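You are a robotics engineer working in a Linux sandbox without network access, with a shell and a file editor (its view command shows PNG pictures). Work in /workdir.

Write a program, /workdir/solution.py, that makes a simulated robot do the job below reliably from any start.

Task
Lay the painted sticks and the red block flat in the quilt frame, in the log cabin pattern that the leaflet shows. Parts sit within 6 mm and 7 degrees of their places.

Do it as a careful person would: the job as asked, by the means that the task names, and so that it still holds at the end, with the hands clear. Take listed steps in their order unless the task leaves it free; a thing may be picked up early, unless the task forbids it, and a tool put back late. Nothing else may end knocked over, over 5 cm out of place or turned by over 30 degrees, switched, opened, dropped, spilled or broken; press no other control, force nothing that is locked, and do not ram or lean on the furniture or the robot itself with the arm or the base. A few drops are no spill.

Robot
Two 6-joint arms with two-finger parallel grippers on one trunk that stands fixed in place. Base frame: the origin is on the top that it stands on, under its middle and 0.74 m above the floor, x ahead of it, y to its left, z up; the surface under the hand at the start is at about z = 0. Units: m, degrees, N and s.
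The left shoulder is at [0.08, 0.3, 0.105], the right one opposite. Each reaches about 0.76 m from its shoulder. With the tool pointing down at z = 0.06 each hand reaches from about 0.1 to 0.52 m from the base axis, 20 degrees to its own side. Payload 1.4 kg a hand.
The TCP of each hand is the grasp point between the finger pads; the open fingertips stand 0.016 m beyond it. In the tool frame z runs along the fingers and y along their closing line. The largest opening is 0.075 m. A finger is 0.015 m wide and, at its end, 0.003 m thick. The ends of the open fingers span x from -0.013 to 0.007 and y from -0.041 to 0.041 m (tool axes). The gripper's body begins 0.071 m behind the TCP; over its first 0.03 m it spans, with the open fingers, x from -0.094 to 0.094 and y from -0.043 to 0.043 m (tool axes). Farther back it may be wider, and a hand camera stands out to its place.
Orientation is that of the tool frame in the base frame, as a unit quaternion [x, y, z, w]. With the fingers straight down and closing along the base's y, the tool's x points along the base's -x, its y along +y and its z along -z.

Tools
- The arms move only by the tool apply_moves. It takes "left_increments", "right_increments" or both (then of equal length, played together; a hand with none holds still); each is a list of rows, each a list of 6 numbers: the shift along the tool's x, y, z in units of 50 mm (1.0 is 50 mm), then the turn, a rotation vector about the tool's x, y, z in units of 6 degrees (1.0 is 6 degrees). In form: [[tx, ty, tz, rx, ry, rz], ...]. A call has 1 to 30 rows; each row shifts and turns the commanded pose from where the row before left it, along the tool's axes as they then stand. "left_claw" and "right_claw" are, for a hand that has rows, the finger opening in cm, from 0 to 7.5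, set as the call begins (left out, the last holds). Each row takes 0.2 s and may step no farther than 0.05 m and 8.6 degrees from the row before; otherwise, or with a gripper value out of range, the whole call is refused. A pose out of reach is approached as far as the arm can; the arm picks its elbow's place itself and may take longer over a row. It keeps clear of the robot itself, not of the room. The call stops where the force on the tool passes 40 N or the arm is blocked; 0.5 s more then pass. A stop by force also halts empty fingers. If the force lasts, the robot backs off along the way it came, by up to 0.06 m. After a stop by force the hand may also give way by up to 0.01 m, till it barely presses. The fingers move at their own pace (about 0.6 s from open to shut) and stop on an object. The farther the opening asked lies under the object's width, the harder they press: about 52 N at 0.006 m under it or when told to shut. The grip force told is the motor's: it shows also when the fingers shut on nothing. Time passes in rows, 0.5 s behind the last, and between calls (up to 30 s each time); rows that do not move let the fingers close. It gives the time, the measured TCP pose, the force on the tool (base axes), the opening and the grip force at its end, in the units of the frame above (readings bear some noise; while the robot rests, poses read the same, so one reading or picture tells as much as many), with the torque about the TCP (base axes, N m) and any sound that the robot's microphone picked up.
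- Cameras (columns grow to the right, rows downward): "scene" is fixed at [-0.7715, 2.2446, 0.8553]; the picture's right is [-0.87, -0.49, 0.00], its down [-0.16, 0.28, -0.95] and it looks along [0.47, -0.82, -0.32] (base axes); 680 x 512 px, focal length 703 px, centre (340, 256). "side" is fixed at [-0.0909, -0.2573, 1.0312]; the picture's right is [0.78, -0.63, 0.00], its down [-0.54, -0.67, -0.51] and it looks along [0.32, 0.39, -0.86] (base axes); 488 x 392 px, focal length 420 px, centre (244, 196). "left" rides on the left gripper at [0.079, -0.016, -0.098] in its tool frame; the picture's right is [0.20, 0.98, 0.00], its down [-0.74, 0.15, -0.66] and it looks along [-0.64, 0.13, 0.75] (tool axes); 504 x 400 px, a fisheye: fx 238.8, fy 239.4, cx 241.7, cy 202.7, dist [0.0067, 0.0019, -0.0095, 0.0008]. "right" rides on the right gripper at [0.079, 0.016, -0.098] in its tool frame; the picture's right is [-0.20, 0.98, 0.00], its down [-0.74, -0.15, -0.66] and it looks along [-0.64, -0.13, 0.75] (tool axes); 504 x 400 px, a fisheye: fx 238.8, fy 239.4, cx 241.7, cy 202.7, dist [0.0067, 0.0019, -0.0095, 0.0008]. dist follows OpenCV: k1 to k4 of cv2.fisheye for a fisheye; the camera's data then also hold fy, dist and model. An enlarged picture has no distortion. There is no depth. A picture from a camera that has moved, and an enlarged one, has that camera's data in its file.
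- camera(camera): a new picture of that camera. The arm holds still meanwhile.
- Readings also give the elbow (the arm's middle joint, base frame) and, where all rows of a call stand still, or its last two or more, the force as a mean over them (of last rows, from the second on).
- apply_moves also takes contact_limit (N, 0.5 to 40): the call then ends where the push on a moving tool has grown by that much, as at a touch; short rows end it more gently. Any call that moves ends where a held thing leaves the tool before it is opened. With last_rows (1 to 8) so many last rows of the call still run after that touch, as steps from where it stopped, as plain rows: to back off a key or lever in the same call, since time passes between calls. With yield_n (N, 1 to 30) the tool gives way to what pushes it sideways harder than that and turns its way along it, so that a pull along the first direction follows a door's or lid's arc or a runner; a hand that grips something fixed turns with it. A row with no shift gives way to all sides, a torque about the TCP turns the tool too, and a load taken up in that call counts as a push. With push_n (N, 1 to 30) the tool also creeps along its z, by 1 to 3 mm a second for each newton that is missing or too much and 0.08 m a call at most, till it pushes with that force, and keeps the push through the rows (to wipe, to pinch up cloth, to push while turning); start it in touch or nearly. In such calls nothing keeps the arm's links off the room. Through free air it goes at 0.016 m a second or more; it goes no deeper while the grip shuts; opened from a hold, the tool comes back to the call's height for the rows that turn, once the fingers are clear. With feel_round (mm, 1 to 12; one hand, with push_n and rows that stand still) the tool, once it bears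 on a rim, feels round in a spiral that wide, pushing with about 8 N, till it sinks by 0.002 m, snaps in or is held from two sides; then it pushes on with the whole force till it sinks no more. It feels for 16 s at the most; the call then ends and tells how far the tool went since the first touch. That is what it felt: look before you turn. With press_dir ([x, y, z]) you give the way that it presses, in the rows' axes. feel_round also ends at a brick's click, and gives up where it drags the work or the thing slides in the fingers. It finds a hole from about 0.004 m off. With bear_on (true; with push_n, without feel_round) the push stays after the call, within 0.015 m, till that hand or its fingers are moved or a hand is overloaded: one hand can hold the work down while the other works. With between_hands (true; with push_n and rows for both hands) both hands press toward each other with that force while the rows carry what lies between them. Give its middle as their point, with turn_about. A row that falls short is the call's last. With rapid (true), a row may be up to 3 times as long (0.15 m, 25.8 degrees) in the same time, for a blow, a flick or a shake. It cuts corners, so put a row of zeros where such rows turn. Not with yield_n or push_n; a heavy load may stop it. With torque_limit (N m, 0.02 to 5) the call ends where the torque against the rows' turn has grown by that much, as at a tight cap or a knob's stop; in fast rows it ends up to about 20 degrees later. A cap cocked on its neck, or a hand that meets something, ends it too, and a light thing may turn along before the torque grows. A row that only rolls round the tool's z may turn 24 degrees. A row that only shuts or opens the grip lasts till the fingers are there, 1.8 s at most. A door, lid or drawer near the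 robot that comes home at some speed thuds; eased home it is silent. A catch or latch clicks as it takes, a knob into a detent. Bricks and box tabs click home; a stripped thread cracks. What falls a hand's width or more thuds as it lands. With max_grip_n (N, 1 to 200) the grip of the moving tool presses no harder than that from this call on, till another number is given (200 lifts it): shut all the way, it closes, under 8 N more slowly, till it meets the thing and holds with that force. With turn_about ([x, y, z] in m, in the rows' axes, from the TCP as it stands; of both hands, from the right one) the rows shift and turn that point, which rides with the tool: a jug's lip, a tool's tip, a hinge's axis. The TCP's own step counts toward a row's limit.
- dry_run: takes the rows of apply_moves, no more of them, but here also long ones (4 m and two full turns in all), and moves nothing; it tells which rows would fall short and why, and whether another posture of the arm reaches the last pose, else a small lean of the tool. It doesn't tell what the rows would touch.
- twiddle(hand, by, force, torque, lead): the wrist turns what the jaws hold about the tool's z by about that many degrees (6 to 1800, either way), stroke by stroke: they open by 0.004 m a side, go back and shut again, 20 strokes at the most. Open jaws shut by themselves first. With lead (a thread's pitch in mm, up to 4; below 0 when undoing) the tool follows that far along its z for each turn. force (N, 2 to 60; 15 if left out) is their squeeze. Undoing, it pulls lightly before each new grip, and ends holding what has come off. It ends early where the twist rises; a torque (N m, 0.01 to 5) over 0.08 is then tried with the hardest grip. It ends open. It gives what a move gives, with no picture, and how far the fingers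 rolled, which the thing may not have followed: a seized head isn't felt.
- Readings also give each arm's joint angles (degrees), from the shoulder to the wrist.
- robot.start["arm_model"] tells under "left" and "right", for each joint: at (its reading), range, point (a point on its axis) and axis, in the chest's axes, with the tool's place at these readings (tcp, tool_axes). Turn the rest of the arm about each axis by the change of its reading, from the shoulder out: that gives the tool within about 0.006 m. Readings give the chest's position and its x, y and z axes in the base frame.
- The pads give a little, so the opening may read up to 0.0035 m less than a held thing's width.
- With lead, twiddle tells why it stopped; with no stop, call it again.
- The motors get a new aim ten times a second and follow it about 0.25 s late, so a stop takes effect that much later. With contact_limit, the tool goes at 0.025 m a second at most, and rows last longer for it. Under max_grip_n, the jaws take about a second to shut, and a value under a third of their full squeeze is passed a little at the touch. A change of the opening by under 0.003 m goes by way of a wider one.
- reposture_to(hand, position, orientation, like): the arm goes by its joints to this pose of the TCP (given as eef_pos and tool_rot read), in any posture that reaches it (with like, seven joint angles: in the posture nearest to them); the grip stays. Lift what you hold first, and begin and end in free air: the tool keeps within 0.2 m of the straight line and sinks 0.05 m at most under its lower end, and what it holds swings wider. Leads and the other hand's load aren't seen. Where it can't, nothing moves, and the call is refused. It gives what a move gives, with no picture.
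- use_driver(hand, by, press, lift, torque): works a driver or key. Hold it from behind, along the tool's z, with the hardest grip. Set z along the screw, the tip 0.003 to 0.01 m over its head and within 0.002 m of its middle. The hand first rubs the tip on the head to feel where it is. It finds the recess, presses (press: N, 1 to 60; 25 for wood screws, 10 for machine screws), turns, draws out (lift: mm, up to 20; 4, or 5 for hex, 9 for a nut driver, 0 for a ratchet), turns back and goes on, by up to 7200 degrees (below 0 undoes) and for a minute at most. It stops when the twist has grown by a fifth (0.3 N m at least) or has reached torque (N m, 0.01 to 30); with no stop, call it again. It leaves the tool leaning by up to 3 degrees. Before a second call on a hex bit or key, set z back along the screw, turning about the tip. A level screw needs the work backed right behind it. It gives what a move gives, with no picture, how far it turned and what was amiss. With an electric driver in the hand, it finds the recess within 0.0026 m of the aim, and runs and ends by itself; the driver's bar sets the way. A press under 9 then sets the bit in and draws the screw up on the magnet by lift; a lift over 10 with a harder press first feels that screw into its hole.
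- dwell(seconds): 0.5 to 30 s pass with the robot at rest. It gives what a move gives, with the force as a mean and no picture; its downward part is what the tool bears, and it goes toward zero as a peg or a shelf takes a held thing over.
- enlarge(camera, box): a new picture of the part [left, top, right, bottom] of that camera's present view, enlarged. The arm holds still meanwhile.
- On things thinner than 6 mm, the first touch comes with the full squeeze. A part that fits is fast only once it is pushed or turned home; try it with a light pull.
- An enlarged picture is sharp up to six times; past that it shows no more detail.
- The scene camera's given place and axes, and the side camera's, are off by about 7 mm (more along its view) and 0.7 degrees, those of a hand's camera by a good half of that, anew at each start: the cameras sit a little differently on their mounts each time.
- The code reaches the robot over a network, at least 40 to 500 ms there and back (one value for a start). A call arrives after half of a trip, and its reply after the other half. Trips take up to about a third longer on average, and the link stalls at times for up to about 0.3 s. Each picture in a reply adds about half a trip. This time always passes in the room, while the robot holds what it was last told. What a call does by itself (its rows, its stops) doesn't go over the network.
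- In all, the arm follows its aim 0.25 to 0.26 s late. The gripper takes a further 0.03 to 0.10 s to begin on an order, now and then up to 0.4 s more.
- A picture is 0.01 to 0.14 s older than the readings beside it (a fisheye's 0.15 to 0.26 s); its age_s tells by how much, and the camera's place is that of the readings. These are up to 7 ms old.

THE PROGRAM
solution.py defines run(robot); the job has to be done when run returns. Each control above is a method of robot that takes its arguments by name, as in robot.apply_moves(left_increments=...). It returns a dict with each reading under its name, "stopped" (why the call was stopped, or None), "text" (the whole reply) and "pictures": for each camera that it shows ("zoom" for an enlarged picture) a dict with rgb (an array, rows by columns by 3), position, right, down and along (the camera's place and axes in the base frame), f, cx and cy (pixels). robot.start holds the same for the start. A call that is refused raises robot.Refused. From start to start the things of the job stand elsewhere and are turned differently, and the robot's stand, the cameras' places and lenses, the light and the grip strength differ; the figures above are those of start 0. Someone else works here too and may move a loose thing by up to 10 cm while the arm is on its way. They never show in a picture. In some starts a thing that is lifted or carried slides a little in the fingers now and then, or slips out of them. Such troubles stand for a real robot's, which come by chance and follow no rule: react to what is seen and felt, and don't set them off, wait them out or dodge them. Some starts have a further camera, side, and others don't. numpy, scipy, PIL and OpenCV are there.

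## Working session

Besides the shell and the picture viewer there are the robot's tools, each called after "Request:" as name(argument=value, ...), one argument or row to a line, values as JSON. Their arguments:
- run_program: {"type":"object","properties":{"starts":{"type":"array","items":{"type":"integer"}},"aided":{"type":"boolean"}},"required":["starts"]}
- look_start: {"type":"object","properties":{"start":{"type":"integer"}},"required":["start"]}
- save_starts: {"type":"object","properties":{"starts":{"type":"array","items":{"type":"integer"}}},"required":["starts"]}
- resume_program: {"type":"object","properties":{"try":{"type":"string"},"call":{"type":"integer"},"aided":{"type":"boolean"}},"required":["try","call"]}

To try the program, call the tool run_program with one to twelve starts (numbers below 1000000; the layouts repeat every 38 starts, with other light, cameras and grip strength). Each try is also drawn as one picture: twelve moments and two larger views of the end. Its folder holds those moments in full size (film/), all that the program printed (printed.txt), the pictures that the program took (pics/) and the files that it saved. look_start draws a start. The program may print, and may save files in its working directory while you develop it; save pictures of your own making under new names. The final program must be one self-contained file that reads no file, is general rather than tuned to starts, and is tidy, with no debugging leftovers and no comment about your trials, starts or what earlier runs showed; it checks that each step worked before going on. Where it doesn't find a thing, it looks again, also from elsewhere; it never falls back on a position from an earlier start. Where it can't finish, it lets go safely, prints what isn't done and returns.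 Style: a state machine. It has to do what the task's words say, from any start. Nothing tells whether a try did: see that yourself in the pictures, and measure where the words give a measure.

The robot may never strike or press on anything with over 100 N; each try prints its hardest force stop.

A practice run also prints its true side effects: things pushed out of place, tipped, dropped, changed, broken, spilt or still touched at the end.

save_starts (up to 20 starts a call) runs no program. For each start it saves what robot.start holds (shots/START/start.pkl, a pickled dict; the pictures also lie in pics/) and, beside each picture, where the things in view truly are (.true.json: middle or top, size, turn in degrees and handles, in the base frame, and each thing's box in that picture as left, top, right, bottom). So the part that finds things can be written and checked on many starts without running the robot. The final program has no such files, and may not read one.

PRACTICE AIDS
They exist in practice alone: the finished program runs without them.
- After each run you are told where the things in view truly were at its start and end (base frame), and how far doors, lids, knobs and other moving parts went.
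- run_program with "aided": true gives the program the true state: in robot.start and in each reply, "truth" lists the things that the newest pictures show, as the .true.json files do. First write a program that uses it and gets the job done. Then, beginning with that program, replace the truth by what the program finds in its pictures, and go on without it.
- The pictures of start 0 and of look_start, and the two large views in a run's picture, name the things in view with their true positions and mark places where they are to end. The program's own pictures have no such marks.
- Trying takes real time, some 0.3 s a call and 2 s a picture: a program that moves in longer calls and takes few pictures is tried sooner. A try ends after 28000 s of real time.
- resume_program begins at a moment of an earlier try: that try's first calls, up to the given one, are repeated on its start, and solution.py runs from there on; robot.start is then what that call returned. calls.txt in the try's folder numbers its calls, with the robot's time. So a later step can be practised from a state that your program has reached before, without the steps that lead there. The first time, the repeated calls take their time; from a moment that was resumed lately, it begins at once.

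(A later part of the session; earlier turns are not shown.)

```bash
cd /workdir; cat src/p70_world.py src/p80_planning.py
```

```text
# --------------------------------------------------------------------------- the table

# Points on a finger's skin (from its inner face outward) and on the gripper's body and camera.
FINGER_SKIN = MM * np.array([(x, y, z) for z, back, front, thick in [
    (16, -5, 7, 3), (11, -9, 7.5, 3.7), (6, -14, 8, 4.4), (-2, -21, 9, 5.5), (-13, -30, 10, 7),
    (-32, -30, 12, 14), (-52, -30, 14, 22)] for x in np.linspace(back, front, 4) for y in (0, thick)])
HAND_SKIN = MM * np.vstack([np.stack(grid(*axes), -1) for axes in [
    (np.linspace(-94, 20, 5), (-45, -22, 0, 22, 45), [-71]), ((-94, -37, 20), (-45, 45), (-110, -150)),
    ((68, 100), (-40, -20, 0, 20, 40), [-85]), ([100], (-40, 0, 40), [-130])]])
FAR = 30 * MM
# The foot of the robot's trunk, and the mast that leans back from it.
TRUNK = [(turn(2, k * np.pi / 3), MM * np.array([54, 31, 100])) for k in range(3)] + [
    (shift(-0.012, 0, 0.1) @ turn(1, -18 * DEG) @ shift(z=0.3), np.array([0.03, 0.03, 0.3]))]


def distances(points, solids, far=FAR):
    """Each point's distance from the nearest box, negative inside, and no more than far."""
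    flat = points.reshape(-1, 3)
    nearest = np.full(len(flat), far)
    low, high = flat.min(0), flat.max(0)
    columns = flat.T.copy()
    for pose, half in solids:
        centre, extent = pose[:3, 3], np.abs(pose[:3, :3]) @ half + far
        if np.all(centre + extent > low) and np.all(centre - extent < high):
            near = np.flatnonzero(np.abs(columns[1] - centre[1]) < extent[1])
            for axis in (2, 0):
                near = near[np.abs(columns[axis, near] - centre[axis]) < extent[axis]]
            beyond = np.abs((flat[near] - centre) @ pose[:3, :3]) - half
            gap = np.linalg.norm(np.maximum(beyond, 0), axis=1) + np.minimum(beyond.max(1), 0)
            nearest[near] = np.minimum(nearest[near], gap)
    return nearest.reshape(points.shape[:-1])


def spine(part, count=9):
    """Points along the middle of a part; it reaches part.half[1] beyond them."""
    return np.outer(np.linspace(-1, 1, count), (part.half[0] - part.half[1] / 2, 0, 0))


class World:
    """What is known of the table: the things on it and the room that the hands have."""

    def __init__(self, arms):
        self.arms, self.frame, self.parts = arms, make_frame(), make_parts()
        self.trays, self.leaflet, self.laid, self.frame_home = [], None, [], None
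        tools = np.array([arm.tool[:3, 3] for arm in arms])
        self.start_area = np.array([tools.min(0), tools.max(0)]) + [(-0.11,), (0.11,)]

    def loose(self):
        return [part for part in self.parts if part not in self.laid]

    def things(self):
        return [thing for thing in (self.frame, self.leaflet, *self.trays, *self.loose())
                if thing and thing.pose is not None]

    def set_laid(self, parts):
        pose, self.laid, self.frame = self.frame.pose, parts, make_frame(parts)
        self.frame.pose = pose

    def offset(self, part, pose):
        """A pose's shift and turn from the part's slot, in the slot's axes."""
        offset = inv(self.frame.pose @ part.slot) @ pose
        return to_vector(offset @ turn(2, wrap(yaw_of(offset), part.period) - yaw_of(offset)))

    def in_lane(self, part, pose):
        """Whether the part is the next one, and lies so that pushing and pressing will get it home."""
        along, gap, height, _, _, yaw = self.offset(part, pose)
        return (part is self.loose()[0] and abs(along) < 4 * MM and abs(yaw) < 12 * DEG and height < 14 * MM
                and -7 * MM < gap < self.leeway(part) + 4 * MM)

    def leeway(self, part):
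        """How far from its wall a part can lie, with all parts before it in their slots."""
        ring, side = divmod(self.parts.index(part), 4)
        return 0.0 if part.is_block else (9 - 2 * ring - side // 2) * MODULE

    def floor(self, points):
        """The height that a part rests on at these points."""
        height = np.zeros(points.shape[:-1])
        for thing, level in [(tray, TRAY_FLOOR) for tray in self.trays] + [(self.frame, FRAME_FLOOR)]:
            if thing.pose is not None:
                height = np.where(thing.covers(points), level, height)
        return height

    def thing_solids(self, *ignored):
        return [solid for thing in self.things() if thing not in ignored for solid in thing.solids()]

    def robot_solids(self, arm, guarded=False):
        """The robot's trunk and stands, and its other arm where that rests while this one works."""
        other, = (each for each in self.arms if each is not arm)
        links = [(pose, half + 25 * MM * guarded) for pose, half in other.link_solids(other.rest)]
        return TRUNK + arm.stand_solids(guarded) + other.stand_solids(guarded) + links

    def solids(self, arm, *ignored):
        """Everything that the arm must keep clear of."""
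        return self.thing_solids(arm.held, *ignored) + self.robot_solids(arm, guarded=True)

    def borders(self, points):
        """How far points lie within the area that is known to be open: that round the things."""
        corners = np.vstack([self.start_area] + [
            carry(pose, box_corners(half)) + (0, side, 0) for thing in self.things()
            for pose, half in thing.solids() for side in (-0.14, 0.14)])
        ahead = self.leaflet.pose[0, 3] + 0.2 if self.leaflet else self.start_area[1, 0]
        return np.min([points[..., 2], ahead - points[..., 0], points[..., 1] - corners[:, 1].min(),
                       corners[:, 1].max() - points[..., 1]], 0)

    def clearance(self, arm, readings, opening, *ignored):
        """The least gap between the arm and its surroundings, for each set of joint readings."""
        tools = arm.model.tool(readings)
        openings = np.broadcast_to(opening, len(readings))[:, None, None]
        fingers = (FINGER_SKIN + openings * (0, 0.5, 0))[:, None] * np.array([[(1, -1, 1)], [(1, 1, 1)]])
        _, elbow, forearm, wrist, _ = (frame[:, None, :3, 3] for frame in arm.kinematics.frames(readings))
        links = np.hstack([elbow + np.linspace(0, 1, 5)[:, None] * (forearm - elbow), wrist])
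        bulges = np.vstack([np.eye(3), -np.eye(3)]) * 0.04
        groups = [(carry(tools, fingers.reshape(len(tools), -1, 3)), 0.0), (carry(tools, HAND_SKIN), 5 * MM),
                  ((links[:, :, None] + bulges).reshape(len(tools), -1, 3), 5 * MM)]
        points = np.hstack([group for group, _ in groups])
        margins = np.concatenate([np.full(group.shape[1], margin) for group, margin in groups])
        gaps = np.minimum(distances(points, self.solids(arm, *ignored)), self.borders(points)) - margins
        lowest = points[np.arange(len(points)), points[..., 2].argmin(1)]
        return np.minimum(gaps.min(1), lowest[:, 2] - self.floor(lowest))

    def room(self, arm, readings, opening):
        """The clearance, counting what the arm holds as well; that may droop."""
        gaps = self.clearance(arm, readings, opening)
        if arm.held:
            load = carry(arm.model.tool(readings) @ arm.hold, spine(arm.held))
            around = np.minimum(distances(load, self.solids(arm), 2 * FAR), self.borders(load))
            droop = 0.1 * np.linalg.norm(carry(arm.hold, spine(arm.held)), axis=1)
            gaps = np.minimum(gaps, (around - droop).min(1) - arm.held.half[1])
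        return gaps

    def route(self, arm, goal):
        """Waypoints to the goal that keep the arm and its load clear of everything."""
        start, tight = arm.readings, []
        detours = [[[], [arm.raised(end, 0.05)], [arm.raised(end, 0.04), arm.tucked(end)],
                    [arm.raised(end, 0.015), arm.tucked(end)],
                    [arm.raised(end, 0.03), arm.tucked(end), arm.tucked(end * (0.6, 1, 1, 1, 1, 0))]]
                   for end in (start, goal)]
        for first, last in sorted(itertools.product(range(5), repeat=2), key=sum):
            waypoints = np.array(detours[0][first] + detours[1][last][::-1] + [goal])
            path = subdivide(np.vstack([start, waypoints]), 14)
            gaps = self.room(arm, path, arm.opening)
            tips = arm.model.tool(path)[:, :3, 3]
            ends = [gaps[k] - 2 * MM + 0.15 * np.linalg.norm(tips - tips[k], axis=1) for k in (0, -1)]
            lack = (np.min(ends + [np.full(len(path), 16 * MM)], 0) - gaps).max()
            if lack <= 0 and arm.allows(waypoints):
                return waypoints
            if 0 < lack < 12 * MM:
                tight.append((lack, waypoints))
        for _, waypoints in sorted(tight, key=lambda way: way[0]):
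            if arm.allows(waypoints):
                return waypoints
        raise NoWay(f"the {arm.hand} arm has no free way")


# --------------------------------------------------------------------------- planning

HOVER = 26 * MM
RELEASE = 7 * MM


def hand_poses(heading, pitch, lean, height):
    """Tool poses over the origin, with the lowest corner of the shut fingers at this height."""
    height = height + 6 * MM * np.abs(np.sin(pitch)) + 3 * MM * np.abs(np.sin(lean))
    return shift(z=height) @ turn(2, heading) @ turn(0, lean) @ turn(1, pitch) @ DOWN @ shift(z=-TIP)


def grasps(part, exact):
    """Tool poses in a part's axes that hold it, with their costs. Those not exact only serve to move it."""
    span = max(part.half[0] - (22 if exact else 10) * MM, 0)
    along, heading, pitch, lean, skew, depth = grid(
        np.linspace(-span, span, 7 if span > 20 * MM else 3 if span else 1),
        np.arange(0, 2 * np.pi, part.period), DEG * np.arange(-45, 46, 7.5),
        *([[0], [0], [8 * MM if part.is_block else 11 * MM]] if exact else
          [DEG * np.arange(-18, 19, 9), DEG * np.array([-16, 0, 16]), MM * np.array([7, 10, 13])]))
    costs = ((along / 0.05) ** 2 + (pitch / 0.5) ** 2 + (lean / 0.2) ** 2 + (skew / 0.2) ** 2
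             + (not exact) * ((15 * MM - depth) / (4 * MM)) ** 2)
    depth = depth + (3 * MM + part.half[1] / 2) * np.abs(np.sin(lean))
    return turn(2, heading) @ shift(along) @ hand_poses(skew, pitch, lean, part.half[2] - depth), costs


def resemblance(tools, tool):
    """How much alike tool poses are to one in place, and in both place and attitude; from 0 to 1."""
    apart = ((tools - tool) ** 2).sum(1)
    near = np.exp(-apart[:, 3] / 0.06 ** 2)
    return near, near * np.exp(-apart[:, :3].sum(1) / 0.15)


@dataclass
class Way:
    """A way into a part's slot: the end (a corner of the block) that leads, the gap that is left
    for a finger at its side, and by how much the part is turned round."""

    part: Part
    lead: np.ndarray
    gap: float
    flip: float

    @property
    def ends(self):
        """The leading and the other end, in the slot's axes."""
        return np.outer((1, -1), np.r_[self.lead, 0] * self.part.half)

    @property
    def ledges(self):
        """How high above the frame's floor the rim or the neighbour stands at each end."""
        beyond = carry(self.part.slot, self.ends + 5 * MM * np.sign(self.ends))
        return np.where(np.abs(beyond[:, :2]).max(1) > FRAME_INNER, FRAME_TOP - FRAME_FLOOR - 1 * MM, SECTION)

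    @property
    def release_height(self):
        return 9.5 * MM if self.part.is_block else -1 * MM

    def stages(self, frame):
        """The part's poses on its way in: it hovers, the leading end dips in and slides to its wall,
        the other end dips in, and it goes down."""
        (near, far), length, last = self.ledges, 2 * self.part.half[0], self.release_height
        dip = min(length / 6, 9 * MM)
        low, over = max(near - dip, 1.5 * MM), far + 4 * MM + 0.02 * length
        advance, front, back = np.array([
            (-5 * MM, near + 10 * MM, over + 14 * MM), (-5 * MM, low, over), (0, low, over),
            (0, low - 1 * MM, max(far - dip, 1.5 * MM) - 1 * MM), (0, last, last)]).T
        slope = np.arcsin((back - front) / length)
        corner = self.ends[0] - (0, 0, self.part.half[2])
        return (frame @ self.part.slot @ shift(*corner)
                @ shift(advance * self.lead[0], advance * self.lead[1] + self.gap, front)
                @ turn(1, self.lead[0] * slope) @ turn(0, -self.lead[1] * slope) @ shift(*-corner) @ turn(2, self.flip))

    def heights(self, frame, pose):
        """How high above the frame's floor the ends of the part are in this pose."""
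        return carry(inv(frame @ self.part.slot) @ pose @ turn(2, -self.flip), self.ends)[:, 2]


@dataclass
class Pick:
    """A way to take a part: the tool's pose in the part's axes and the opening to come with."""

    arm: Arm
    grasp: np.ndarray
    opening: float
    direct: bool


class Planner:
    """Chooses among sampled hand poses by reach and clearance; after failures it chooses less strictly."""

    def __init__(self, world, use):
        self.world, self.use, self.random = world, use, np.random.default_rng(0)
        self.whim, self.failures = 0, []

    def costs(self, arm, poses, opening, *ignored):
        """Dear near a joint's end, an obstacle or a pose that has failed; infinite where the tool cannot be."""
        tools = poses.reshape(-1, 4, 4)
        readings = arm.model.readings_for(tools)
        room = arm.kinematics.room(readings)
        gaps = np.zeros(len(room))
        openings = np.broadcast_to(opening, poses.shape[:-2]).ravel()
        reachable = np.flatnonzero(room > 0)
        for first in range(0, len(reachable), 1000):
            some = reachable[first:first + 1000]
            gaps[some] = self.world.clearance(arm, readings[some], openings[some], *ignored)
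        costs = (8 * DEG / (np.abs(room) + 4 * DEG)) ** 2 + (4 * MM / np.maximum(gaps, 0.5 * MM)) ** 2
        for failed in (tool for culprit, tool in self.failures if culprit is arm):
            costs += np.dot((2, 4), resemblance(tools, failed))
        return np.where(gaps > 0.7 * MM, costs, np.inf).reshape(poses.shape[:-2])

    def ranked(self, costs, count):
        """Indices of the cheapest finite costs."""
        costs = costs + self.whim * self.random.random(costs.shape)
        order = np.argsort(costs, axis=None)[:count]
        return [np.unravel_index(index, costs.shape) for index in order if np.isfinite(costs.flat[index])]

    def permitted(self, arm, pose, opening):
        """Whether the robot's guard lets the arm come down to this pose and stray a little from it.
        The guard goes by where the other arm and the fingers are, so these are moved first."""
        self.use(arm)
        arm.ready_fingers(opening)
        goal = arm.model.readings_for(pose)
        above = [arm.tucked(end * (0.6, 1, 1, 1, 1, 1)) for end in (arm.readings, goal)]
        around = goal + DEG * np.array([(1, 0, 1, 1, 0, 0), (-1, 0, 1, 1, 0, 0), (0, 0, -1, -1, 0, 0)])
        return arm.allows(np.array([*above, arm.raised(goal, HOVER), goal, *around]))

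    def choices(self, arms, tools, costs, openings, count):
        """The cheapest permitted pairs of an arm (rows) and a tool pose (columns), each unlike the last."""
        costs = costs + self.whim * self.random.random(costs.shape)
        for _ in range(count):
            side, index = np.unravel_index(costs.argmin(), costs.shape)
            if not np.isfinite(costs[side, index]):
                return
            opening = np.broadcast_to(openings, costs.shape)[side, index]
            if self.permitted(arms[side], tools[index], opening):
                yield arms[side], index, opening
            costs[side] += np.dot((0.5, 3), resemblance(tools, tools[index]))
            costs[side, index] = np.inf

    def pick_costs(self, arm, part, tools):
        """The cost of coming down on the part with each tool pose, and the best opening for it.
        The fingers must be free all the way from that opening to the part's sides."""
        openings = 2 * part.half[1] + MM * np.array([8, 12, 17])
        free = arm.kinematics.room(arm.model.readings_for(shift(z=HOVER) @ tools)) > -2 * DEG
        free[free] = np.isfinite(self.costs(arm, tools[free], 2 * part.half[1] + 1 * MM, part))
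        costs = np.full((len(tools), len(openings)), np.inf)
        costs[free] = self.costs(arm, np.repeat(tools[free, None], len(openings), 1), openings)
        blocked_before = np.isinf(costs[:, 1]) & np.isinf(costs[:, 0])
        costs[blocked_before] = np.inf
        return costs.min(1), openings[costs.argmin(1)]

    def ways_in(self, part):
        """The ways into the part's slot, with their costs.
        It is cheaper to press towards where the frame stood at first, so that it does not wander."""
        gaps = [gap for gap in MM * np.array([12, 26, 42]) if gap < self.world.leeway(part) - 20 * MM] or [0.0]
        ways = [Way(part, np.array(lead), gap, flip) for gap in gaps for flip in np.arange(0, 2 * np.pi, part.period)
                for lead in itertools.product((-1, 1), (-1, 1) if part.is_block else (0,))]
        astray = (inv(self.world.frame.pose @ part.slot) @ self.world.frame_home @ part.slot)[:2, 3]
        return ways, np.array([60 * way.gap + 0.5 * (way.lead @ astray < -5 * MM) for way in ways])

    def slot_costs(self, arm, part, held_by):
        """The cost of laying the part, for each way in (rows) and each grasp (columns).
        Once it is held, the fingertips may brush its neighbours' tops."""
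        ways, costs = self.ways_in(part)
        stages = np.array([way.stages(self.world.frame.pose)[[0, 2, 4]] for way in ways])
        tools = shift(z=2.5 * MM if arm.held else 0.0) @ stages[:, :, None] @ held_by
        return costs[:, None] + self.costs(arm, tools, 2 * part.half[1] + RELEASE, part).max(1)

    def way_in(self, arm, part, grasp):
        """The best way in that the robot permits with this grasp, or None."""
        ways, _ = self.ways_in(part)
        tools = np.array([way.stages(self.world.frame.pose)[-1] for way in ways]) @ grasp
        costs = self.slot_costs(arm, part, grasp[None]).T
        for _, index, _ in self.choices([arm], tools, costs, 2 * part.half[1] + RELEASE, 6):
            return ways[index]

    def direct_pick(self, part):
        """A grasp with which one arm can both take the part and lay it."""
        arms, (held_by, base_costs) = self.world.arms, grasps(part, exact=True)
        costs, openings = zip(*(self.pick_costs(arm, part, part.pose @ held_by) for arm in arms))
        costs = np.array(costs) + base_costs
        for arm, row in zip(arms, costs):
            if np.isfinite(row).any():
                row[np.isfinite(row)] += self.slot_costs(arm, part, held_by[np.isfinite(row)]).min(0)
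        costs[costs > 14 + 4 * self.whim] = np.inf
        for arm, index, opening in self.choices(arms, part.pose @ held_by, costs, openings, 8):
            if self.way_in(arm, part, held_by[index]):
                return Pick(arm, held_by[index], opening, True)

    def relay_pick(self, part):
        """A grasp with which an arm can take the part to a handier spot."""
        arms, (held_by, base_costs) = self.world.arms, grasps(part, exact=False)
        costs, openings = zip(*(self.pick_costs(arm, part, part.pose @ held_by) for arm in arms))
        for arm, index, opening in self.choices(arms, part.pose @ held_by, costs + base_costs, openings, 30):
            if self.spot(arm, part, held_by[index]) is not None:
                return Pick(arm, held_by[index], opening, False)

    def spot(self, arm, part, grasp):
        """A free spot where the arm can put the part down, and from which it can then be laid."""
        world = self.world
        x, y, yaw = grid(np.arange(0.1, 0.5, 0.02), np.arange(-0.45, 0.65, 0.02), DEG * np.arange(0, 360, 15))
        spots = flat_pose(x, y, yaw)
        spots[:, 2, 3] = world.floor(spots[:, :3, 3]) + part.rest
        room = distances(carry(spots, spine(part, 13)), world.solids(arm, part), FAR + part.half[1]).min(1) - part.half[1]
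        spots, room = spots[room > 12 * MM], room[room > 12 * MM]
        costs = self.reach_costs(arm, spots @ grasp) + 300 * np.maximum(21 * MM - room, 0)
        costs += 3 * np.linalg.norm(spots[:, :2, 3] - world.frame.pose[:2, 3], axis=1)
        costs += 40 * np.maximum(0.19 - np.linalg.norm(spots[:, :2, 3], axis=1), 0)
        spots, costs = spots[np.isfinite(costs)], costs[np.isfinite(costs)]
        held_by, base_costs = grasps(part, exact=True)
        onward = np.full(len(spots), 30.0)
        for other in world.arms:
            laying = self.slot_costs(other, part, held_by).min(0) + base_costs
            for index, in self.ranked(laying, 60)[::3]:
                onward = np.minimum(onward, laying[index] + self.reach_costs(other, spots @ held_by[index]))
        best, opening = np.array(self.ranked(costs + onward, 200), int).ravel(), 2 * part.half[1] + RELEASE
        if len(best):
            costs = (costs + onward)[best] + self.costs(arm, spots[best] @ grasp, opening, part)
            for _, index, _ in self.choices([arm], spots[best] @ grasp, costs[None], opening, 10):
                return spots[best[index]]

    def reach_costs(self, arm, tools):
        """A quick cost from reach alone, keeping away from the arm's base."""
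        room = arm.kinematics.room(arm.model.readings_for(shift(z=HOVER) @ tools))
        free = (room > 2 * DEG) & (np.linalg.norm(tools[:, :2, 3] - arm.kinematics.base, axis=1) > 0.2)
        return np.where(free, (14 * DEG / (np.abs(room) + 4 * DEG)) ** 2, np.inf)

    def shove(self, part, start, end, headings, leans=(0,)):
        """An arm and two tool poses that take its shut fingertips from start to end (poses of the tips)."""
        heading, pitch, lean = grid(headings, DEG * np.arange(-45, 46, 15), leans)
        tools = np.array([start, end])[:, None] @ hand_poses(heading, pitch, lean, 0)
        costs = np.array([self.costs(arm, tools[0], SHUT) + self.costs(arm, tools[1], SHUT, part)
                          for arm in self.world.arms]) + (pitch / 0.5) ** 2 + (lean / 0.2) ** 2
        for arm, index, _ in self.choices(self.world.arms, tools[1], costs, SHUT, 14):
            return arm, tools[:, index]
        raise Trouble("no hand can push it")

    def awkwardness(self, places):
        """How unhandy it is if a part lies at these places: far from the arms, or close to something tall."""
        world = self.world
        reach = np.array([np.linalg.norm(places[:, :2] - arm.kinematics.base, axis=1) for arm in world.arms])
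        tall = TRUNK + (world.leaflet.solids() if world.leaflet else [])
        tall += [solid for arm in world.arms for solid in arm.stand_solids(guarded=True)]
        room = distances(places + (0, 0, 0.05), tall, 0.12)
        return 100 * np.maximum(reach.min(0) - 0.5, 0) + 80 * (0.12 - room)

    def tug(self, part):
        """An arm, and the tool poses with which its shut fingers hook the part and take it to a handier place."""
        world, centre, options = self.world, part.pose[:3, 3], []
        lengths, here = np.arange(0.03, 0.14, 0.025), self.awkwardness(centre[None])[0]
        for bearing in DEG * np.arange(0, 360, 15):
            local = np.abs([np.cos(bearing), np.sin(bearing)])
            edges = part.half[:2] / (local + 1e-9)
            squareness, way = local[edges.argmin()], turn(2, yaw_of(part.pose) + bearing)[:3, 0]
            moves = np.multiply.outer(np.outer(lengths, np.linspace(0, 1, 6)), way)
            sweep = carry(part.pose, spine(part)) + moves[:, :, None]
            room = distances(sweep, world.thing_solids(part), 21 * MM + part.half[1]).min(-1) - part.half[1]
            costs = self.awkwardness(centre + moves[:, -1]) - here - 150 * (room[:, -1] - room[:, 0]) + 5 * lengths
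            costs[room.min(1) < np.minimum(room[:, 0], 6 * MM) - 1 * MM] = np.inf
            if squareness > 0.7 and costs.min() < 0.5 + self.whim:
                tips = centre + moves[costs.argmin()] - (edges.min() + 10 * MM) * way
                options += [(costs.min() + 6 * (1 - squareness) + cost, arm, tools)
                            for arm in world.arms for cost, tools in self.strokes(arm, part, tips)]
        for index, in self.ranked(np.array([option[0] for option in options]), 30):
            _, arm, tools = options[index]
            if all(self.permitted(arm, tool, SHUT) for tool in tools[[0, -1]]):
                return arm, tools
        raise Trouble("no hand can get at it")

    def strokes(self, arm, part, tips):
        """Costs and tool poses that take the shut fingertips through these points, leaning no more than they must."""
        x, y = (tips[:, :2] - arm.kinematics.base).T
        tilts, rolls = DEG * self.random.triangular((-60, -200), 0, (60, 200), (400, 2)).T
        pitches = DEG * np.arange(-32, 73, 4)
        tools = ((shift(*tips.T) @ turn(2, np.arctan2(y, x)))[:, None] @ turn(1, -pitches) @ DOWN
                 @ (turn(0, tilts) @ turn(2, rolls))[:, None, None] @ shift(z=-TIP))
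        leaning = 8 * (1 + tools[..., 2, 2]) + 0.5 * np.abs(pitches)
        starts = self.costs(arm, tools[:, 0], SHUT, part) + leaning[:, 0]
        for best, in self.ranked(starts.min(1), 4):
            costs = self.costs(arm, tools[best], SHUT, part) + leaning[best]
            stroke = tools[best, np.arange(len(tips)), costs.argmin(1)]
            skin = carry(stroke[0], both_fingers(FINGER_SKIN, SHUT))
            yield costs.min(1).max() - 300 * distances(skin, part.solids(), 0.0).min(), stroke

    def outlooks(self, arm, count=1500):
        """Sampled postures that hold the camera well above the table and clear of everything."""
        azimuth, out, height, pitch, tilt, roll = self.random.uniform(
            (-105 * DEG, 0.19, 0.1, -40 * DEG, -22 * DEG, -108 * DEG), (105 * DEG, 0.45, 0.27, 10 * DEG, 22 * DEG, 108 * DEG),
            (count, 6)).T
        readings = arm.kinematics.inverse(shift(*arm.kinematics.base) @ turn(2, azimuth) @ shift(out, 0, height)
                                          @ turn(1, pitch) @ turn(0, tilt) @ DOWN @ turn(2, roll))
        readings = readings[arm.kinematics.room(readings) > 2 * DEG]
        return readings[self.world.clearance(arm, readings, OPEN) > 22 * MM]

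    def over(self, pose, current):
        """An arm (the current one if it is handy) and a tool pose that points at a place."""
        options = []
        for arm in self.world.arms:
            x, y = pose[:2, 3] - arm.kinematics.base
            tools = shift(*pose[:3, 3]) @ turn(2, np.arctan2(y, x)) @ turn(1, DEG * np.arange(30, -46, -15)) @ DOWN
            costs = self.costs(arm, shift(z=2 * HOVER) @ tools, OPEN) + 3 * (1 + tools[:, 2, 2]) + 2 * (arm is not current)
            options.append((costs.min(), arm, tools[costs.argmin()]))
        return min(options, key=lambda option: option[0])[1:]

    def nearby(self, arm, tool, count=300):
        """Sampled postures some way above a tool pose, with what it costs to stray to each."""
        strays = self.random.normal(size=(count, 6)) * self.random.random((count, 1))
        readings = arm.raised(arm.model.readings_for(tool) + strays * DEG * np.array([6, 0, 8, 12, 8, 15]),
                              self.random.uniform(0.04, 0.13, count))
        fine = np.flatnonzero(arm.kinematics.room(readings) > 0)
        if len(fine):
            fine = fine[self.world.room(arm, readings[fine], arm.opening if arm.held else OPEN) > 15 * MM]
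        if len(fine) < 5:
            return (outlooks := self.outlooks(arm)), np.zeros(len(outlooks))
        return readings[fine], np.linalg.norm(strays[fine], axis=1)
```

```bash
cd /workdir; cat src/p75_scout.py src/p40_vision.py
```

```text
# --------------------------------------------------------------------------- finding things

def spread(x, y, z, roll, pitch, yaw):
    """How unsure a guess is, in mm and degrees."""
    return np.r_[MM * np.array([x, y, z]), DEG * np.array([roll, pitch, yaw])]


def squared(part, hold):
    """A part's pose in the tool, with y across the pads, once they have centred it and turned it flat."""
    if part.is_block and abs(hold[1, 0]) > abs(hold[1, 1]):
        hold = hold @ turn(2, np.pi / 2)
    side = hold[:3, 1] * np.sign(hold[1, 1])
    out = from_vector(np.r_[0, 0, 0, np.cross(side, (0, 1, 0))]) @ hold
    out[1, 3] = 0.0
    return out


def mean_of(values, weights):
    """The weighted mean of each row's finite values."""
    weights = weights * np.isfinite(values)
    return (np.nan_to_num(values) * weights).sum(-1) / (weights.sum(-1) + 1e-6)


class Scout:
    """Turns pictures into beliefs about where the things are."""

    def __init__(self, world):
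        self.world = world

    def sight_frame(self, shot, picture, rough=False):
        """Search the whole picture for the frame."""
        frame = self.world.frame
        guesses = [guess for guess in picture.guesses(frame, 0.0, 6 * MM) if guess[0] > 0.05]
        for score, guess in sorted(guesses, key=lambda guess: -guess[0])[:2]:
            if np.linalg.norm(guess[:3, 3] - picture.camera[:3, 3]) < 0.55 and guess[0, 3] < 0.5:
                doubt, reach = (spread(40, 40, 25, 4, 4, 8), 40) if rough else (spread(20, 20, 3, 0.8, 0.8, 5), 15)
                fit = picture.fit(frame, guess, doubt, reach, shot.screens + self.held_solids())
                if fit.firm(0.55) if self.world.laid else fit.good():
                    return Sighting(frame, shot, picture, fit, 0.0, score)

    def held_solids(self):
        return [solid for arm in self.world.arms if arm.held for solid in arm.held.solids(arm.tool @ arm.hold)]

    def place_frame(self, pose, heading=0.0):
        """Believe in this pose of the frame; while it is empty, any side may be taken for the first."""
        world = self.world
        world.frame.pose = pose @ turn(2, heading + wrap(yaw_of(pose) - heading, world.frame.period) - yaw_of(pose))
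        if world.frame_home is None or np.abs(to_vector(inv(world.frame_home) @ world.frame.pose)[:2]).max() > 0.03:
            world.frame_home = world.frame.pose

    def track_frame(self, shot, picture):
        """Refresh the frame's pose; tells whether the picture shows it well enough."""
        world = self.world
        guess = flat_pose(*world.frame.pose[:2, 3], yaw_of(world.frame.pose))
        others = world.thing_solids(world.frame, *[arm.held for arm in world.arms]) + self.held_solids()
        fit = picture.fit(world.frame, guess, spread(6, 6, 1.2, 0.5, 0.5, 3), 12, shot.screens + others)
        found = fit if fit.firm(0.62) else self.sight_frame(shot, picture) or fit.firm(0.45) and fit
        if found:
            self.place_frame(found.pose, yaw_of(guess))
        return bool(found)

    def sight_parts(self, shot, picture, parts):
        """Search the whole picture for parts that lie flat; a patch counts for one part only."""
        world, eye, found = self.world, picture.camera[:3, 3], []
        screens = shot.screens + world.thing_solids(*world.trays, *world.parts)
        for part in parts:
            for score, guess in picture.guesses(part, part.rest + TRAY_FLOOR / 2, 2.5 * MM):
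                if score < 0.12 or np.linalg.norm(guess[:3, 3] - eye) > 0.6:
                    continue
                height = part.rest + world.floor(guess[:3, 3])
                guess[:3, 3] += (guess[:3, 3] - eye) * (height - guess[2, 3]) / (guess[2, 3] + part.rest - eye[2])
                guess[2, 3] = height
                fit = picture.fit(part, guess, spread(4, 4, 2.5, 0.6, 0.6, 4), 5, screens)
                if any(laid.covers(fit.pose[:3, 3], world.frame.pose @ laid.slot) for laid in world.laid):
                    continue
                if fit.good(4, 0.8) or fit.good(3, 0.7) and world.in_lane(part, fit.pose):
                    score = picture.agreement(part, fit.pose[None], 2.5 * MM)[0] * fit.support.min()
                    found.append(Sighting(part, shot, picture, fit, height, max(score, 0.01)))
        return [each for each in found if not any(
            other.score > each.score and other.thing.paint == each.thing.paint
            and other.thing.covers(each.pose[:3, 3], other.pose) for other in found)]

    def believe(self, part):
        """Settle on the place that most of the part's sightings agree on; gives those sightings."""
        if not part.sightings:
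            part.pose = None
            return []
        centres = np.array([each.pose[:3, 3] for each in part.sightings])
        agree = np.linalg.norm(centres[:, None] - centres, axis=-1) < 15 * MM
        votes = agree @ [each.merit for each in part.sightings]
        backers = list(itertools.compress(part.sightings, agree[votes.argmax()]))
        part.pose = max(backers, key=lambda each: each.merit).pose
        return backers

    def doubt(self, part):
        """Give up the place believed in."""
        backers = self.believe(part)
        part.sightings = [each for each in part.sightings if each not in backers]
        self.believe(part)

    def scan(self, shot, picture):
        """Note all loose parts that the picture shows; what is seen from close by outweighs the past."""
        held = [arm.held for arm in self.world.arms]
        found = self.sight_parts(shot, picture, [part for part in self.world.loose() if part not in held])
        for sighting in found:
            for older in sighting.thing.sightings:
                older.merit *= 0.05 if sighting.range < 0.3 else 0.7
            sighting.thing.sightings.append(sighting)
            sighting.thing.askew = False
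            self.believe(sighting.thing)
        return [sighting.thing for sighting in found]

    def track_part(self, shot, picture, part, guess):
        """Look for the part close to a guess; tells whether it is there."""
        others = shot.screens + self.world.thing_solids(part)
        fit = picture.fit(part, guess, spread(3, 3, 2, 1, 1, 3), 7, others)
        found = fit.good(3, 0.7) or fit.good(2, 0.85) and part.paint in DARK_PAINTS
        if found:
            part.pose = fit.pose
        return found

    def match(self, part, poses, views):
        """How well the part's box in each pose fits its paint in all views, and keeps out of other things."""
        edges = np.array([signs for signs in itertools.product((-1, 0, 1), repeat=3) if np.count_nonzero(signs) == 2])
        signs = np.repeat(edges, 6, 0)
        unit = signs + (signs == 0) * np.tile(np.linspace(-0.9, 0.9, 6), len(edges))[:, None]
        inner, outer = (carry(poses, unit * part.half + signs * step) for step in (-2.5 * MM, 2.5 * MM))
        lit = np.where((poses[:, None, 2, :3] * signs).max(-1) > 0.6, 1, 0.1)
        total, weight = 0.0, 4.0
        for picture, paint in views:
            eyes = (inv(poses) @ picture.camera)[:, None, :3, 3]
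            rim = (signs * eyes > part.half).sum(-1) == 1
            inside, outside = (sample(paint, picture.project(points)) for points in (inner, outer))
            near = np.isfinite(inside).mean(1) ** 2 / (eyes[:, 0] ** 2).sum(-1)
            total = total + near * (mean_of(inside, lit) - mean_of(outside, rim))
            weight = weight + near
        sunk = np.minimum(distances(inner, self.world.thing_solids(part), 0.0), inner[..., 2] - self.world.floor(inner))
        return total / weight + 100 * sunk.mean(1) + 20 * sunk.min(1)

    def hunt(self, part, views, misses, random):
        """Find the part in several views however it lies, by breeding poses from its patches of paint.
        Places that have proved empty are left out. Gives the best match and its pose."""
        poses = np.reshape([pose for _, picture in views for height in (12 * MM, 30 * MM)
                            for score, pose in picture.guesses(part, height, 2.5 * MM) if score > 0.03], (-1, 4, 4))
        for place in misses:
            poses = poses[np.linalg.norm(poses[:, :3, 3] - place, axis=1) > 0.04]
        if not len(poses):
            return 0.0, None
        views = [(picture, picture.share_of(part.paint)) for _, picture in views]
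        scales = np.r_[6 * MM, 6 * MM, 6 * MM, 12 * MM / part.half[[1, 0]], 4 * MM / part.half[0]]
        for keep, scale in zip(np.geomspace(200, 8, 12).astype(int), np.geomspace(1, 0.1, 12)):
            steps = scale * scales * random.normal(size=(1500, 6)) * (random.random((1500, 6)) < 0.7)
            poses = np.vstack([poses, poses[random.integers(len(poses), size=len(steps))] @ from_vector(steps)])
            matches = self.match(part, poses, views)
            poses = poses[np.argsort(-matches)[:keep]]
        alike = poses[0] @ turn(0, np.arange(0, 2 * np.pi, np.pi if part.is_block else np.pi / 2))
        return matches.max(), alike[alike[:, 2, 2].argmax()]

    def paint_in_slots(self, picture):
        """For some spots (columns) on each part's slot (rows), whether the part's paint shows there."""
        shown = []
        for part in self.world.parts:
            spots = np.vstack([spine(part) + (0, side * (part.half[1] - 5 * MM), part.half[2]) for side in (-1, 1)])
            pixels = picture.project(carry(self.world.frame.pose @ part.slot, spots))
            shown.append(sample(picture.share_of(part.paint), pixels[None])[0] > 0.3)
        return np.array(shown)

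    def track_hold(self, arm, picture):
        """Refresh how the held part sits in the fingers, where it may have slid or drooped."""
        part, eye, guess = arm.held, picture.camera[:3, 3], arm.tool @ arm.hold
        outlines = [Outline(*part.half, part.paint, ROUNDING, depth) for depth in (0.0, SECTION)]
        shape = Thing(part.name, outlines, part.boxes)
        # Its edges cannot be told from its twin's; a small copy of that, close to the eye, blanks them out.
        twins = [(shift(*0.8 * (eye - pose[:3, 3])) @ pose, 0.2 * (half + 3 * MM))
                 for other in self.world.parts if other.paint == part.paint and other is not part
                 for pose, half in other.solids()]
        fit = picture.fit(shape, guess, spread(3, 0.7, 0.7, 0.7, 0.6, 0.6), 6, twins)
        slid = picture.fit(shape, guess, spread(10, 1, 2, 1, 6, 1), 20, twins)
        if slid.good(3, 0.65) and slid.support.sum() > fit.support.sum() + 0.8:
            fit = slid
        if fit.good(2, 0.55):
            arm.hold = inv(arm.tool) @ fit.pose

    def view_quality(self, arm, readings, points, opening):
        """How well the camera shows each point (columns) from each posture (rows), from 0 to 1."""
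        model = arm.model
        cameras = model.tool(readings) @ model.mount()
        pixels = model.lens.project(carry(inv(cameras), points))
        covered = cv2.dilate(model.blind_spot(opening).astype(np.float32), np.ones((9, 9)), borderValue=1)
        rays = cameras[:, None, :3, 3] - points
        ranges = np.linalg.norm(rays, axis=-1)
        return (sample(covered, pixels) < 0.5) * np.minimum(0.25 / ranges, 1) * np.sqrt(np.abs(rays[..., 2]) / ranges)


# --------------------------------------------------------------------------- vision

def tone(colours):
    """Hue and brightness in a space where paints lie about one unit of noise wide."""
    lifted = np.asarray(colours, np.float32) + 0.06
    total = lifted.sum(-1)
    return np.stack([20 * (lifted[..., 0] - lifted[..., 2]) / total,
                     50 * lifted[..., 1] / total, 3.2 * np.log(total)], -1)


SWELL = 0.4
TONES = {paint: tone(colour) for paint, colour in PAINTS.items()}


def likeness(tones, outline):
    """How much tones look like an outline's paint; a silhouette takes in its shaded sides."""
    gaps = tones - TONES[outline.paint]
    if outline.depth:
        gaps[..., 2] -= np.clip(gaps[..., 2], -1.8, 0.3)
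        gaps[..., :2] *= 0.8
    return np.exp(-0.5 * (gaps ** 2).sum(-1))


def sample(image, pixels):
    """Values between the pixels; NaN outside the picture."""
    return cv2.remap(image, pixels.astype(np.float32), None, cv2.INTER_LINEAR,
                     borderMode=cv2.BORDER_CONSTANT, borderValue=(np.nan,) * 4)


def blocked(points, eye, solids):
    """Which points one of the boxes hides from the eye."""
    if not solids:
        return np.zeros(len(points), bool)
    poses, halves = (np.array(column)[:, None] for column in zip(*solids))
    start = (points - poses[..., :3, 3]) @ poses[:, 0, :3, :3]
    way = (eye - points) @ poses[:, 0, :3, :3] + 1e-9
    near, far = (-halves - start) / way, (halves - start) / way
    enter, leave = np.minimum(near, far).max(-1), np.maximum(near, far).min(-1)
    return ((np.maximum(enter, 0) < leave) & (enter < 1)).any(0)


class Lens:
    """A hand camera's fisheye."""

    def __init__(self, data):
        self.focal = np.array([data["f"], data.get("fy", data["f"])])
        self.centre = np.array([data["cx"], data["cy"]]) - 0.5
        self.bend = np.r_[np.array(data["dist"])[::-1], 1.0]
        rows, columns = data["rgb"].shape[:2]
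        self.all_rays = self.rays(np.stack(np.meshgrid(np.arange(columns), np.arange(rows)), -1))

    def project(self, points):
        radius = np.hypot(points[..., 0], points[..., 1]) + 1e-12
        angle = np.minimum(np.arctan2(radius, points[..., 2]), 1.5)
        scale = angle * np.polyval(self.bend, angle ** 2) / radius
        return points[..., :2] * scale[..., None] * self.focal + self.centre

    def rays(self, pixels):
        flat = (pixels - self.centre) / self.focal
        angle = radius = np.linalg.norm(flat, axis=-1, keepdims=True) + 1e-12
        for _ in range(4):
            angle = radius / np.polyval(self.bend, angle ** 2)
        return np.concatenate([flat * np.sin(angle) / radius, np.cos(angle)], -1)


@dataclass
class Fit:
    """Where a thing appears to be, and how well the picture bears that out."""

    pose: np.ndarray
    weight: np.ndarray
    pull: np.ndarray
    visible: np.ndarray
    support: np.ndarray
    least_share: float
    strain: float

    def good(self, sides=3, share=0.7):
        found = (self.visible > 0.25) & (self.support > 0.5 * self.visible)
        return (np.any(found.reshape(-1, 4).sum(1) >= sides) and self.strain < 5
                and self.support.sum() >= share * self.visible.sum())

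    def firm(self, share):
        """Whether edges were found both along and across the thing that fix its place on the table."""
        level = self.weight[np.ix_([0, 1, 5], [0, 1, 5])] * np.outer(*[(0.3 * MM, 0.3 * MM, 0.2 * DEG)] * 2)
        return np.linalg.eigvalsh(level).min() > 0.7 and self.strain < 5 and self.least_share > share


class Picture:
    """A hand camera's picture in the table's light, with the gripper blanked out."""

    def __init__(self, rgb, lens, camera, hidden):
        self.lens, self.camera = lens, camera
        colours = cv2.GaussianBlur(rgb.astype(np.float32), (0, 0), 0.5)
        colours[hidden] = np.nan
        self.colours = colours / self.table_grey(colours)
        self.tones = tone(self.colours)
        self.labels = None

    def table_grey(self, colours):
        spots = colours[::5, ::5].reshape(-1, 3)
        rays = self.lens.all_rays[::5, ::5].reshape(-1, 3) @ self.camera[:3, :3].T
        level = spots.mean(1)
        grey = (rays[:, 2] < -0.25) & (level > 60) & (np.ptp(spots, axis=1) < 0.16 * level)
        grey &= 2 * spots[:, 1] < 1.045 * (spots[:, 0] + spots[:, 2])
        return np.median(spots[grey], 0) if grey.sum() > 40 else np.full(3, 140, np.float32)

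    def project(self, points):
        return self.lens.project((points - self.camera[:3, 3]) @ self.camera[:3, :3])

    def share_of(self, paint):
        """For each pixel, how likely it is to show this paint rather than another."""
        odds = {name: np.exp(-1.5 * ((self.tones - known) ** 2 * (1, 1, 1)).sum(-1)) for name, known in TONES.items()}
        return odds[paint] / (sum(odds.values()) + 1e-7)

    def blobs(self, paint, height):
        """Borders of the patches of one paint, laid on the level plane at this height."""
        if self.labels is None:
            gaps = [((self.tones - known) ** 2).sum(-1) for known in TONES.values()]
            self.labels = np.where(np.min(gaps, 0) < 6, np.argmin(gaps, 0), -1)
        mask = (self.labels == list(TONES).index(paint)).astype(np.uint8)
        mask = cv2.morphologyEx(mask, cv2.MORPH_OPEN, np.ones((3, 3)))
        for contour in cv2.findContours(mask, cv2.RETR_EXTERNAL, cv2.CHAIN_APPROX_NONE)[0]:
            rays = self.lens.all_rays[contour[:, 0, 1], contour[:, 0, 0]] @ self.camera[:3, :3].T
            rays = rays[rays[:, 2] < -0.2]
            if len(rays) >= 20:
                yield self.camera[:2, 3] + rays[:, :2] * (height - self.camera[2, 3]) / rays[:, 2:]

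    def agreement(self, thing, poses, margin):
        """For each pose, how well the paints lie just inside the outlines and not outside."""
        total = 0.0
        for outline in thing.outlines:
            points = outline.seen_from((inv(poses) @ self.camera)[:, :3, 3])[:, ::2]
            inside, outside = (
                likeness(sample(self.tones, self.project(carry(poses, points + step * outline.normals[::2]))), outline)
                for step in (-margin, margin))
            total = total + np.nan_to_num(inside - outside - 0.1).mean(-1)
        return total / len(thing.outlines)

    def guesses(self, thing, height, margin):
        """Poses that set one of the thing's outlines into a corner of a patch of its paint."""
        turns = turn(2, np.arange(0, thing.period - 1e-6, 4 * DEG))
        for outline in [each for each in thing.outlines if each.centred]:
            for blob in self.blobs(outline.paint, height + outline.z):
                local = blob @ turns[:, :2, :2]
                low, high = local.min(1) + outline.half, local.max(1) - outline.half
                fitting = np.flatnonzero((high - low > -0.6 * outline.half).all(1))
                if len(fitting) and np.ptp(local, axis=1).max() < 8 * outline.half.max():
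                    xs, ys = np.stack([low, (low + high) / 2, high])[:, fitting].transpose(2, 0, 1)
                    poses = (turns[fitting] @ shift(xs[:, None], ys[None], height)).reshape(-1, 4, 4)
                    scores = self.agreement(thing, poses, margin)
                    yield scores.max(), poses[scores.argmax()]

    def edges(self, outline, pose, radius):
        """Offsets in pixels from the outline's points to the edges found, with their slopes."""
        local = outline.seen_from((inv(pose) @ self.camera)[:3, 3])
        points = carry(pose, local)
        pixels = self.project(points)
        slopes = np.stack([self.project(points + 1e-5 * axis) - pixels for axis in pose[:3, :3].T], -1) / 1e-5
        along = np.einsum("nij,nj->ni", slopes, np.cross(outline.normals, (0, 0, 1)))
        across = along[:, ::-1] * (1, -1) / (np.linalg.norm(along, axis=1, keepdims=True) + 1e-9)
        slopes = np.einsum("ni,nij->nj", across, slopes)
        outward = np.sign((slopes * outline.normals).sum(1))[:, None]
        step = 1.0 if radius > 3 else 0.5
        steps = np.arange(-radius - 4 * step, radius + 4.5 * step, step)
        line = pixels[:, None] + steps[:, None] * (across * outward)[:, None]
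        like = likeness(sample(self.tones, line), outline)
        inside, outside = (like[:, :-8] + like[:, 1:-7]) / 2, (like[:, 8:] + like[:, 7:-1]) / 2
        if radius > 3:
            score = (like[:, 2:-6] + inside - like[:, 6:-2] - outside) / 2
            least = 0.12
        else:
            colours = sample(self.colours, line)
            score = np.linalg.norm(colours[:, 5:-3] - colours[:, 3:-5], axis=-1) * (inside > 0.03)
            least = 0.05
        steps, rows = steps[4:-4], np.arange(len(points))
        visible = np.isfinite(inside + outside)[:, len(steps) // 2]
        best = np.nan_to_num(score * (1 - 0.3 * (steps / radius) ** 2)).argmax(1).clip(1, len(steps) - 2)
        before, peak, after = (score[rows, best + k] for k in (-1, 0, 1))
        part = 0.5 * (before - after) / np.minimum(before - 2 * peak + after, -1e-6)
        offsets = np.where((peak > least) & (np.abs(part) < 1), steps[best] + step * part, np.nan)
        slopes = slopes * outward
        return offsets, np.hstack([slopes, np.cross(local, slopes)]), visible

    def fit(self, thing, guess, spread, reach, solids=()):
        """Draw the outlines onto the picture's edges, from a guess with this spread (6 values)."""
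        prior = np.diag(1 / np.r_[spread, SWELL] ** 2)
        sides = np.concatenate([line.sides + 4 * k for k, line in enumerate(thing.outlines)])
        normals = np.vstack([line.normals for line in thing.outlines])
        play = np.concatenate([np.full(len(line.sides), 0 if line.centred else 0.8 * MM) for line in thing.outlines])
        radii = [round(reach * 0.65 ** k) for k in (0, 0, 1, 2, 3, 4, 5) if reach * 0.65 ** k > 3.5]
        pose = guess
        for radius in radii + [3, 2, 2]:
            found = [self.edges(outline, pose, radius) for outline in thing.outlines]
            offsets, slopes, visible = (np.concatenate(column) for column in zip(*found))
            if radius > 2:
                eye = self.camera[:3, 3]
                points = np.vstack([line.seen_from((inv(pose) @ self.camera)[:3, 3]) for line in thing.outlines])
                inner, outer = (carry(pose, points + step * normals + (0, 0, 3 * MM)) for step in (-1.5 * MM, 1.5 * MM))
                own = thing.solids(pose) if len(thing.boxes) > 1 else []
                hidden = blocked(inner, eye, [*solids, *own]) | blocked(outer, eye, solids)
            visible &= ~hidden
            used = visible & np.isfinite(offsets)
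            # Blur makes a thing look a little fatter or thinner all round; that is a seventh unknown.
            offsets, slopes = offsets[used], np.c_[slopes[used], np.ones(used.sum())]
            drift, change = np.r_[to_vector(inv(guess) @ pose), 0], np.zeros(7)
            scale = radius / 4 if radius > 2 else 0.35
            noise = scale ** 2 * (1 + 0.1 * np.bincount(sides[used])[sides[used]])
            for wide in (3, 2, 1.5, 1, 1):
                trust = 1 / (1 + ((offsets - slopes @ change) / (wide * scale)) ** 2) / noise
                weight = slopes.T @ (slopes * trust[:, None])
                change = np.linalg.solve(weight + prior, slopes.T @ (trust * offsets) - prior @ drift)
            pose = pose @ from_vector(change[:6])
        misses = offsets - slopes @ change
        count = np.bincount(sides)
        weight = weight[:6, :6] - np.outer(weight[6, :6], weight[6, :6]) / (weight + prior)[6, 6]
        backed = np.abs(misses) < np.maximum(1, play[used] * np.linalg.norm(slopes[:, :3], axis=1))
        across = (np.abs(normals[:, 1]) > 0.5).astype(int)
        return Fit(pose, weight, (slopes.T @ (trust * misses))[:6], np.bincount(sides, visible) / count,
                   np.bincount(sides[used], backed, len(count)) / count,
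                   (np.bincount(across[used], backed, 2) / (np.bincount(across, visible) + 1)).min(),
                   np.abs((drift + change)[:6] / spread)[2:5].max())


def find_leaflet(shots):
    """The stand whose slanted face shows two rows of coloured panels within a plain margin."""
    up, across = grid([0.012, 0.03, 0.07, 0.112, 0.128, 0.144, 0.158, 0.19, 0.23, 0.243, 0.28, 0.34],
                      np.outer([-1, 1], [0.05, 0.14, 0.178, 0.189, 0.199, 0.21, 0.25]).ravel())
    printed = (np.abs(across) < 0.195) & ((np.abs(up - 0.07) < 0.05) | (np.abs(up - 0.195) < 0.045))
    points = carry(LEAFLET_SLANT, np.c_[up, across, 0 * up])
    views = []
    for shot in shots:
        picture = shot.picture()
        coloured = np.minimum(np.linalg.norm(picture.tones[..., :2] - TONES["grey"][:2], axis=-1), 1)
        views.append((picture.lens, inv(picture.camera), cv2.blur(coloured, (3, 3))))
    best, spans = np.array([0.55, 0.0, 0.0]), np.array([0.15, 0.6, 12 * DEG])
    for counts in [(9, 31, 3), (7, 7, 7), (7, 7, 5)]:
        places = best + np.stack(grid(*[np.linspace(-1, 1, count) for count in counts]), -1) * spans
        total, count = 0.0, 0.1
        for lens, to_camera, coloured in views:
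            seen = sample(coloured, lens.project(carry(to_camera @ flat_pose(*places.T), points)))
            total, count = total + np.nan_to_num(seen), count + np.isfinite(seen)
        scores = (total / count) @ np.where(printed, 1 / printed.sum(), -1 / (~printed).sum())
        best, spans = places[scores.argmax()], 2 * spans / (np.array(counts) - 1)
    return make_leaflet(flat_pose(*best)) if scores.max() > 0.25 else None


def find_trays(shots):
    """The large green rectangles in a view from above that is pieced together from the pictures."""
    cell, corner = 3 * MM, np.array([0.0, -1.0])
    places = corner + cell * np.stack(np.meshgrid(np.arange(250), np.arange(667)), -1)
    points = np.dstack([places, np.full(places.shape[:2], TRAY_TOP - 3 * MM)])
    votes = np.zeros(places.shape[:2])
    for shot in shots:
        picture = shot.picture()
        warmth, green, _ = np.moveaxis(sample(picture.tones, picture.project(points)) - TONES["grey"], -1, 0)
        weight = picture.camera[2, 3] ** 4 / ((points - picture.camera[:3, 3]) ** 2).sum(-1) ** 4
        plain = (np.abs(warmth) < 1.2) & (np.abs(green) < 2.2)
        votes += np.where(plain, weight * np.clip(green - 0.6, -0.5, 0.5), 0)
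    mask = cv2.morphologyEx((votes > 0).astype(np.uint8), cv2.MORPH_OPEN, np.ones((3, 3)))
    trays = []
    for contour in cv2.findContours(mask, cv2.RETR_EXTERNAL, cv2.CHAIN_APPROX_NONE)[0]:
        centre, size, angle = cv2.minAreaRect(contour)
        if min(size) * cell > 0.15:
            trays.append(make_tray(flat_pose(*corner + cell * np.array(centre), angle * DEG), cell * (np.array(size) / 2 - 1)))
    return trays
```

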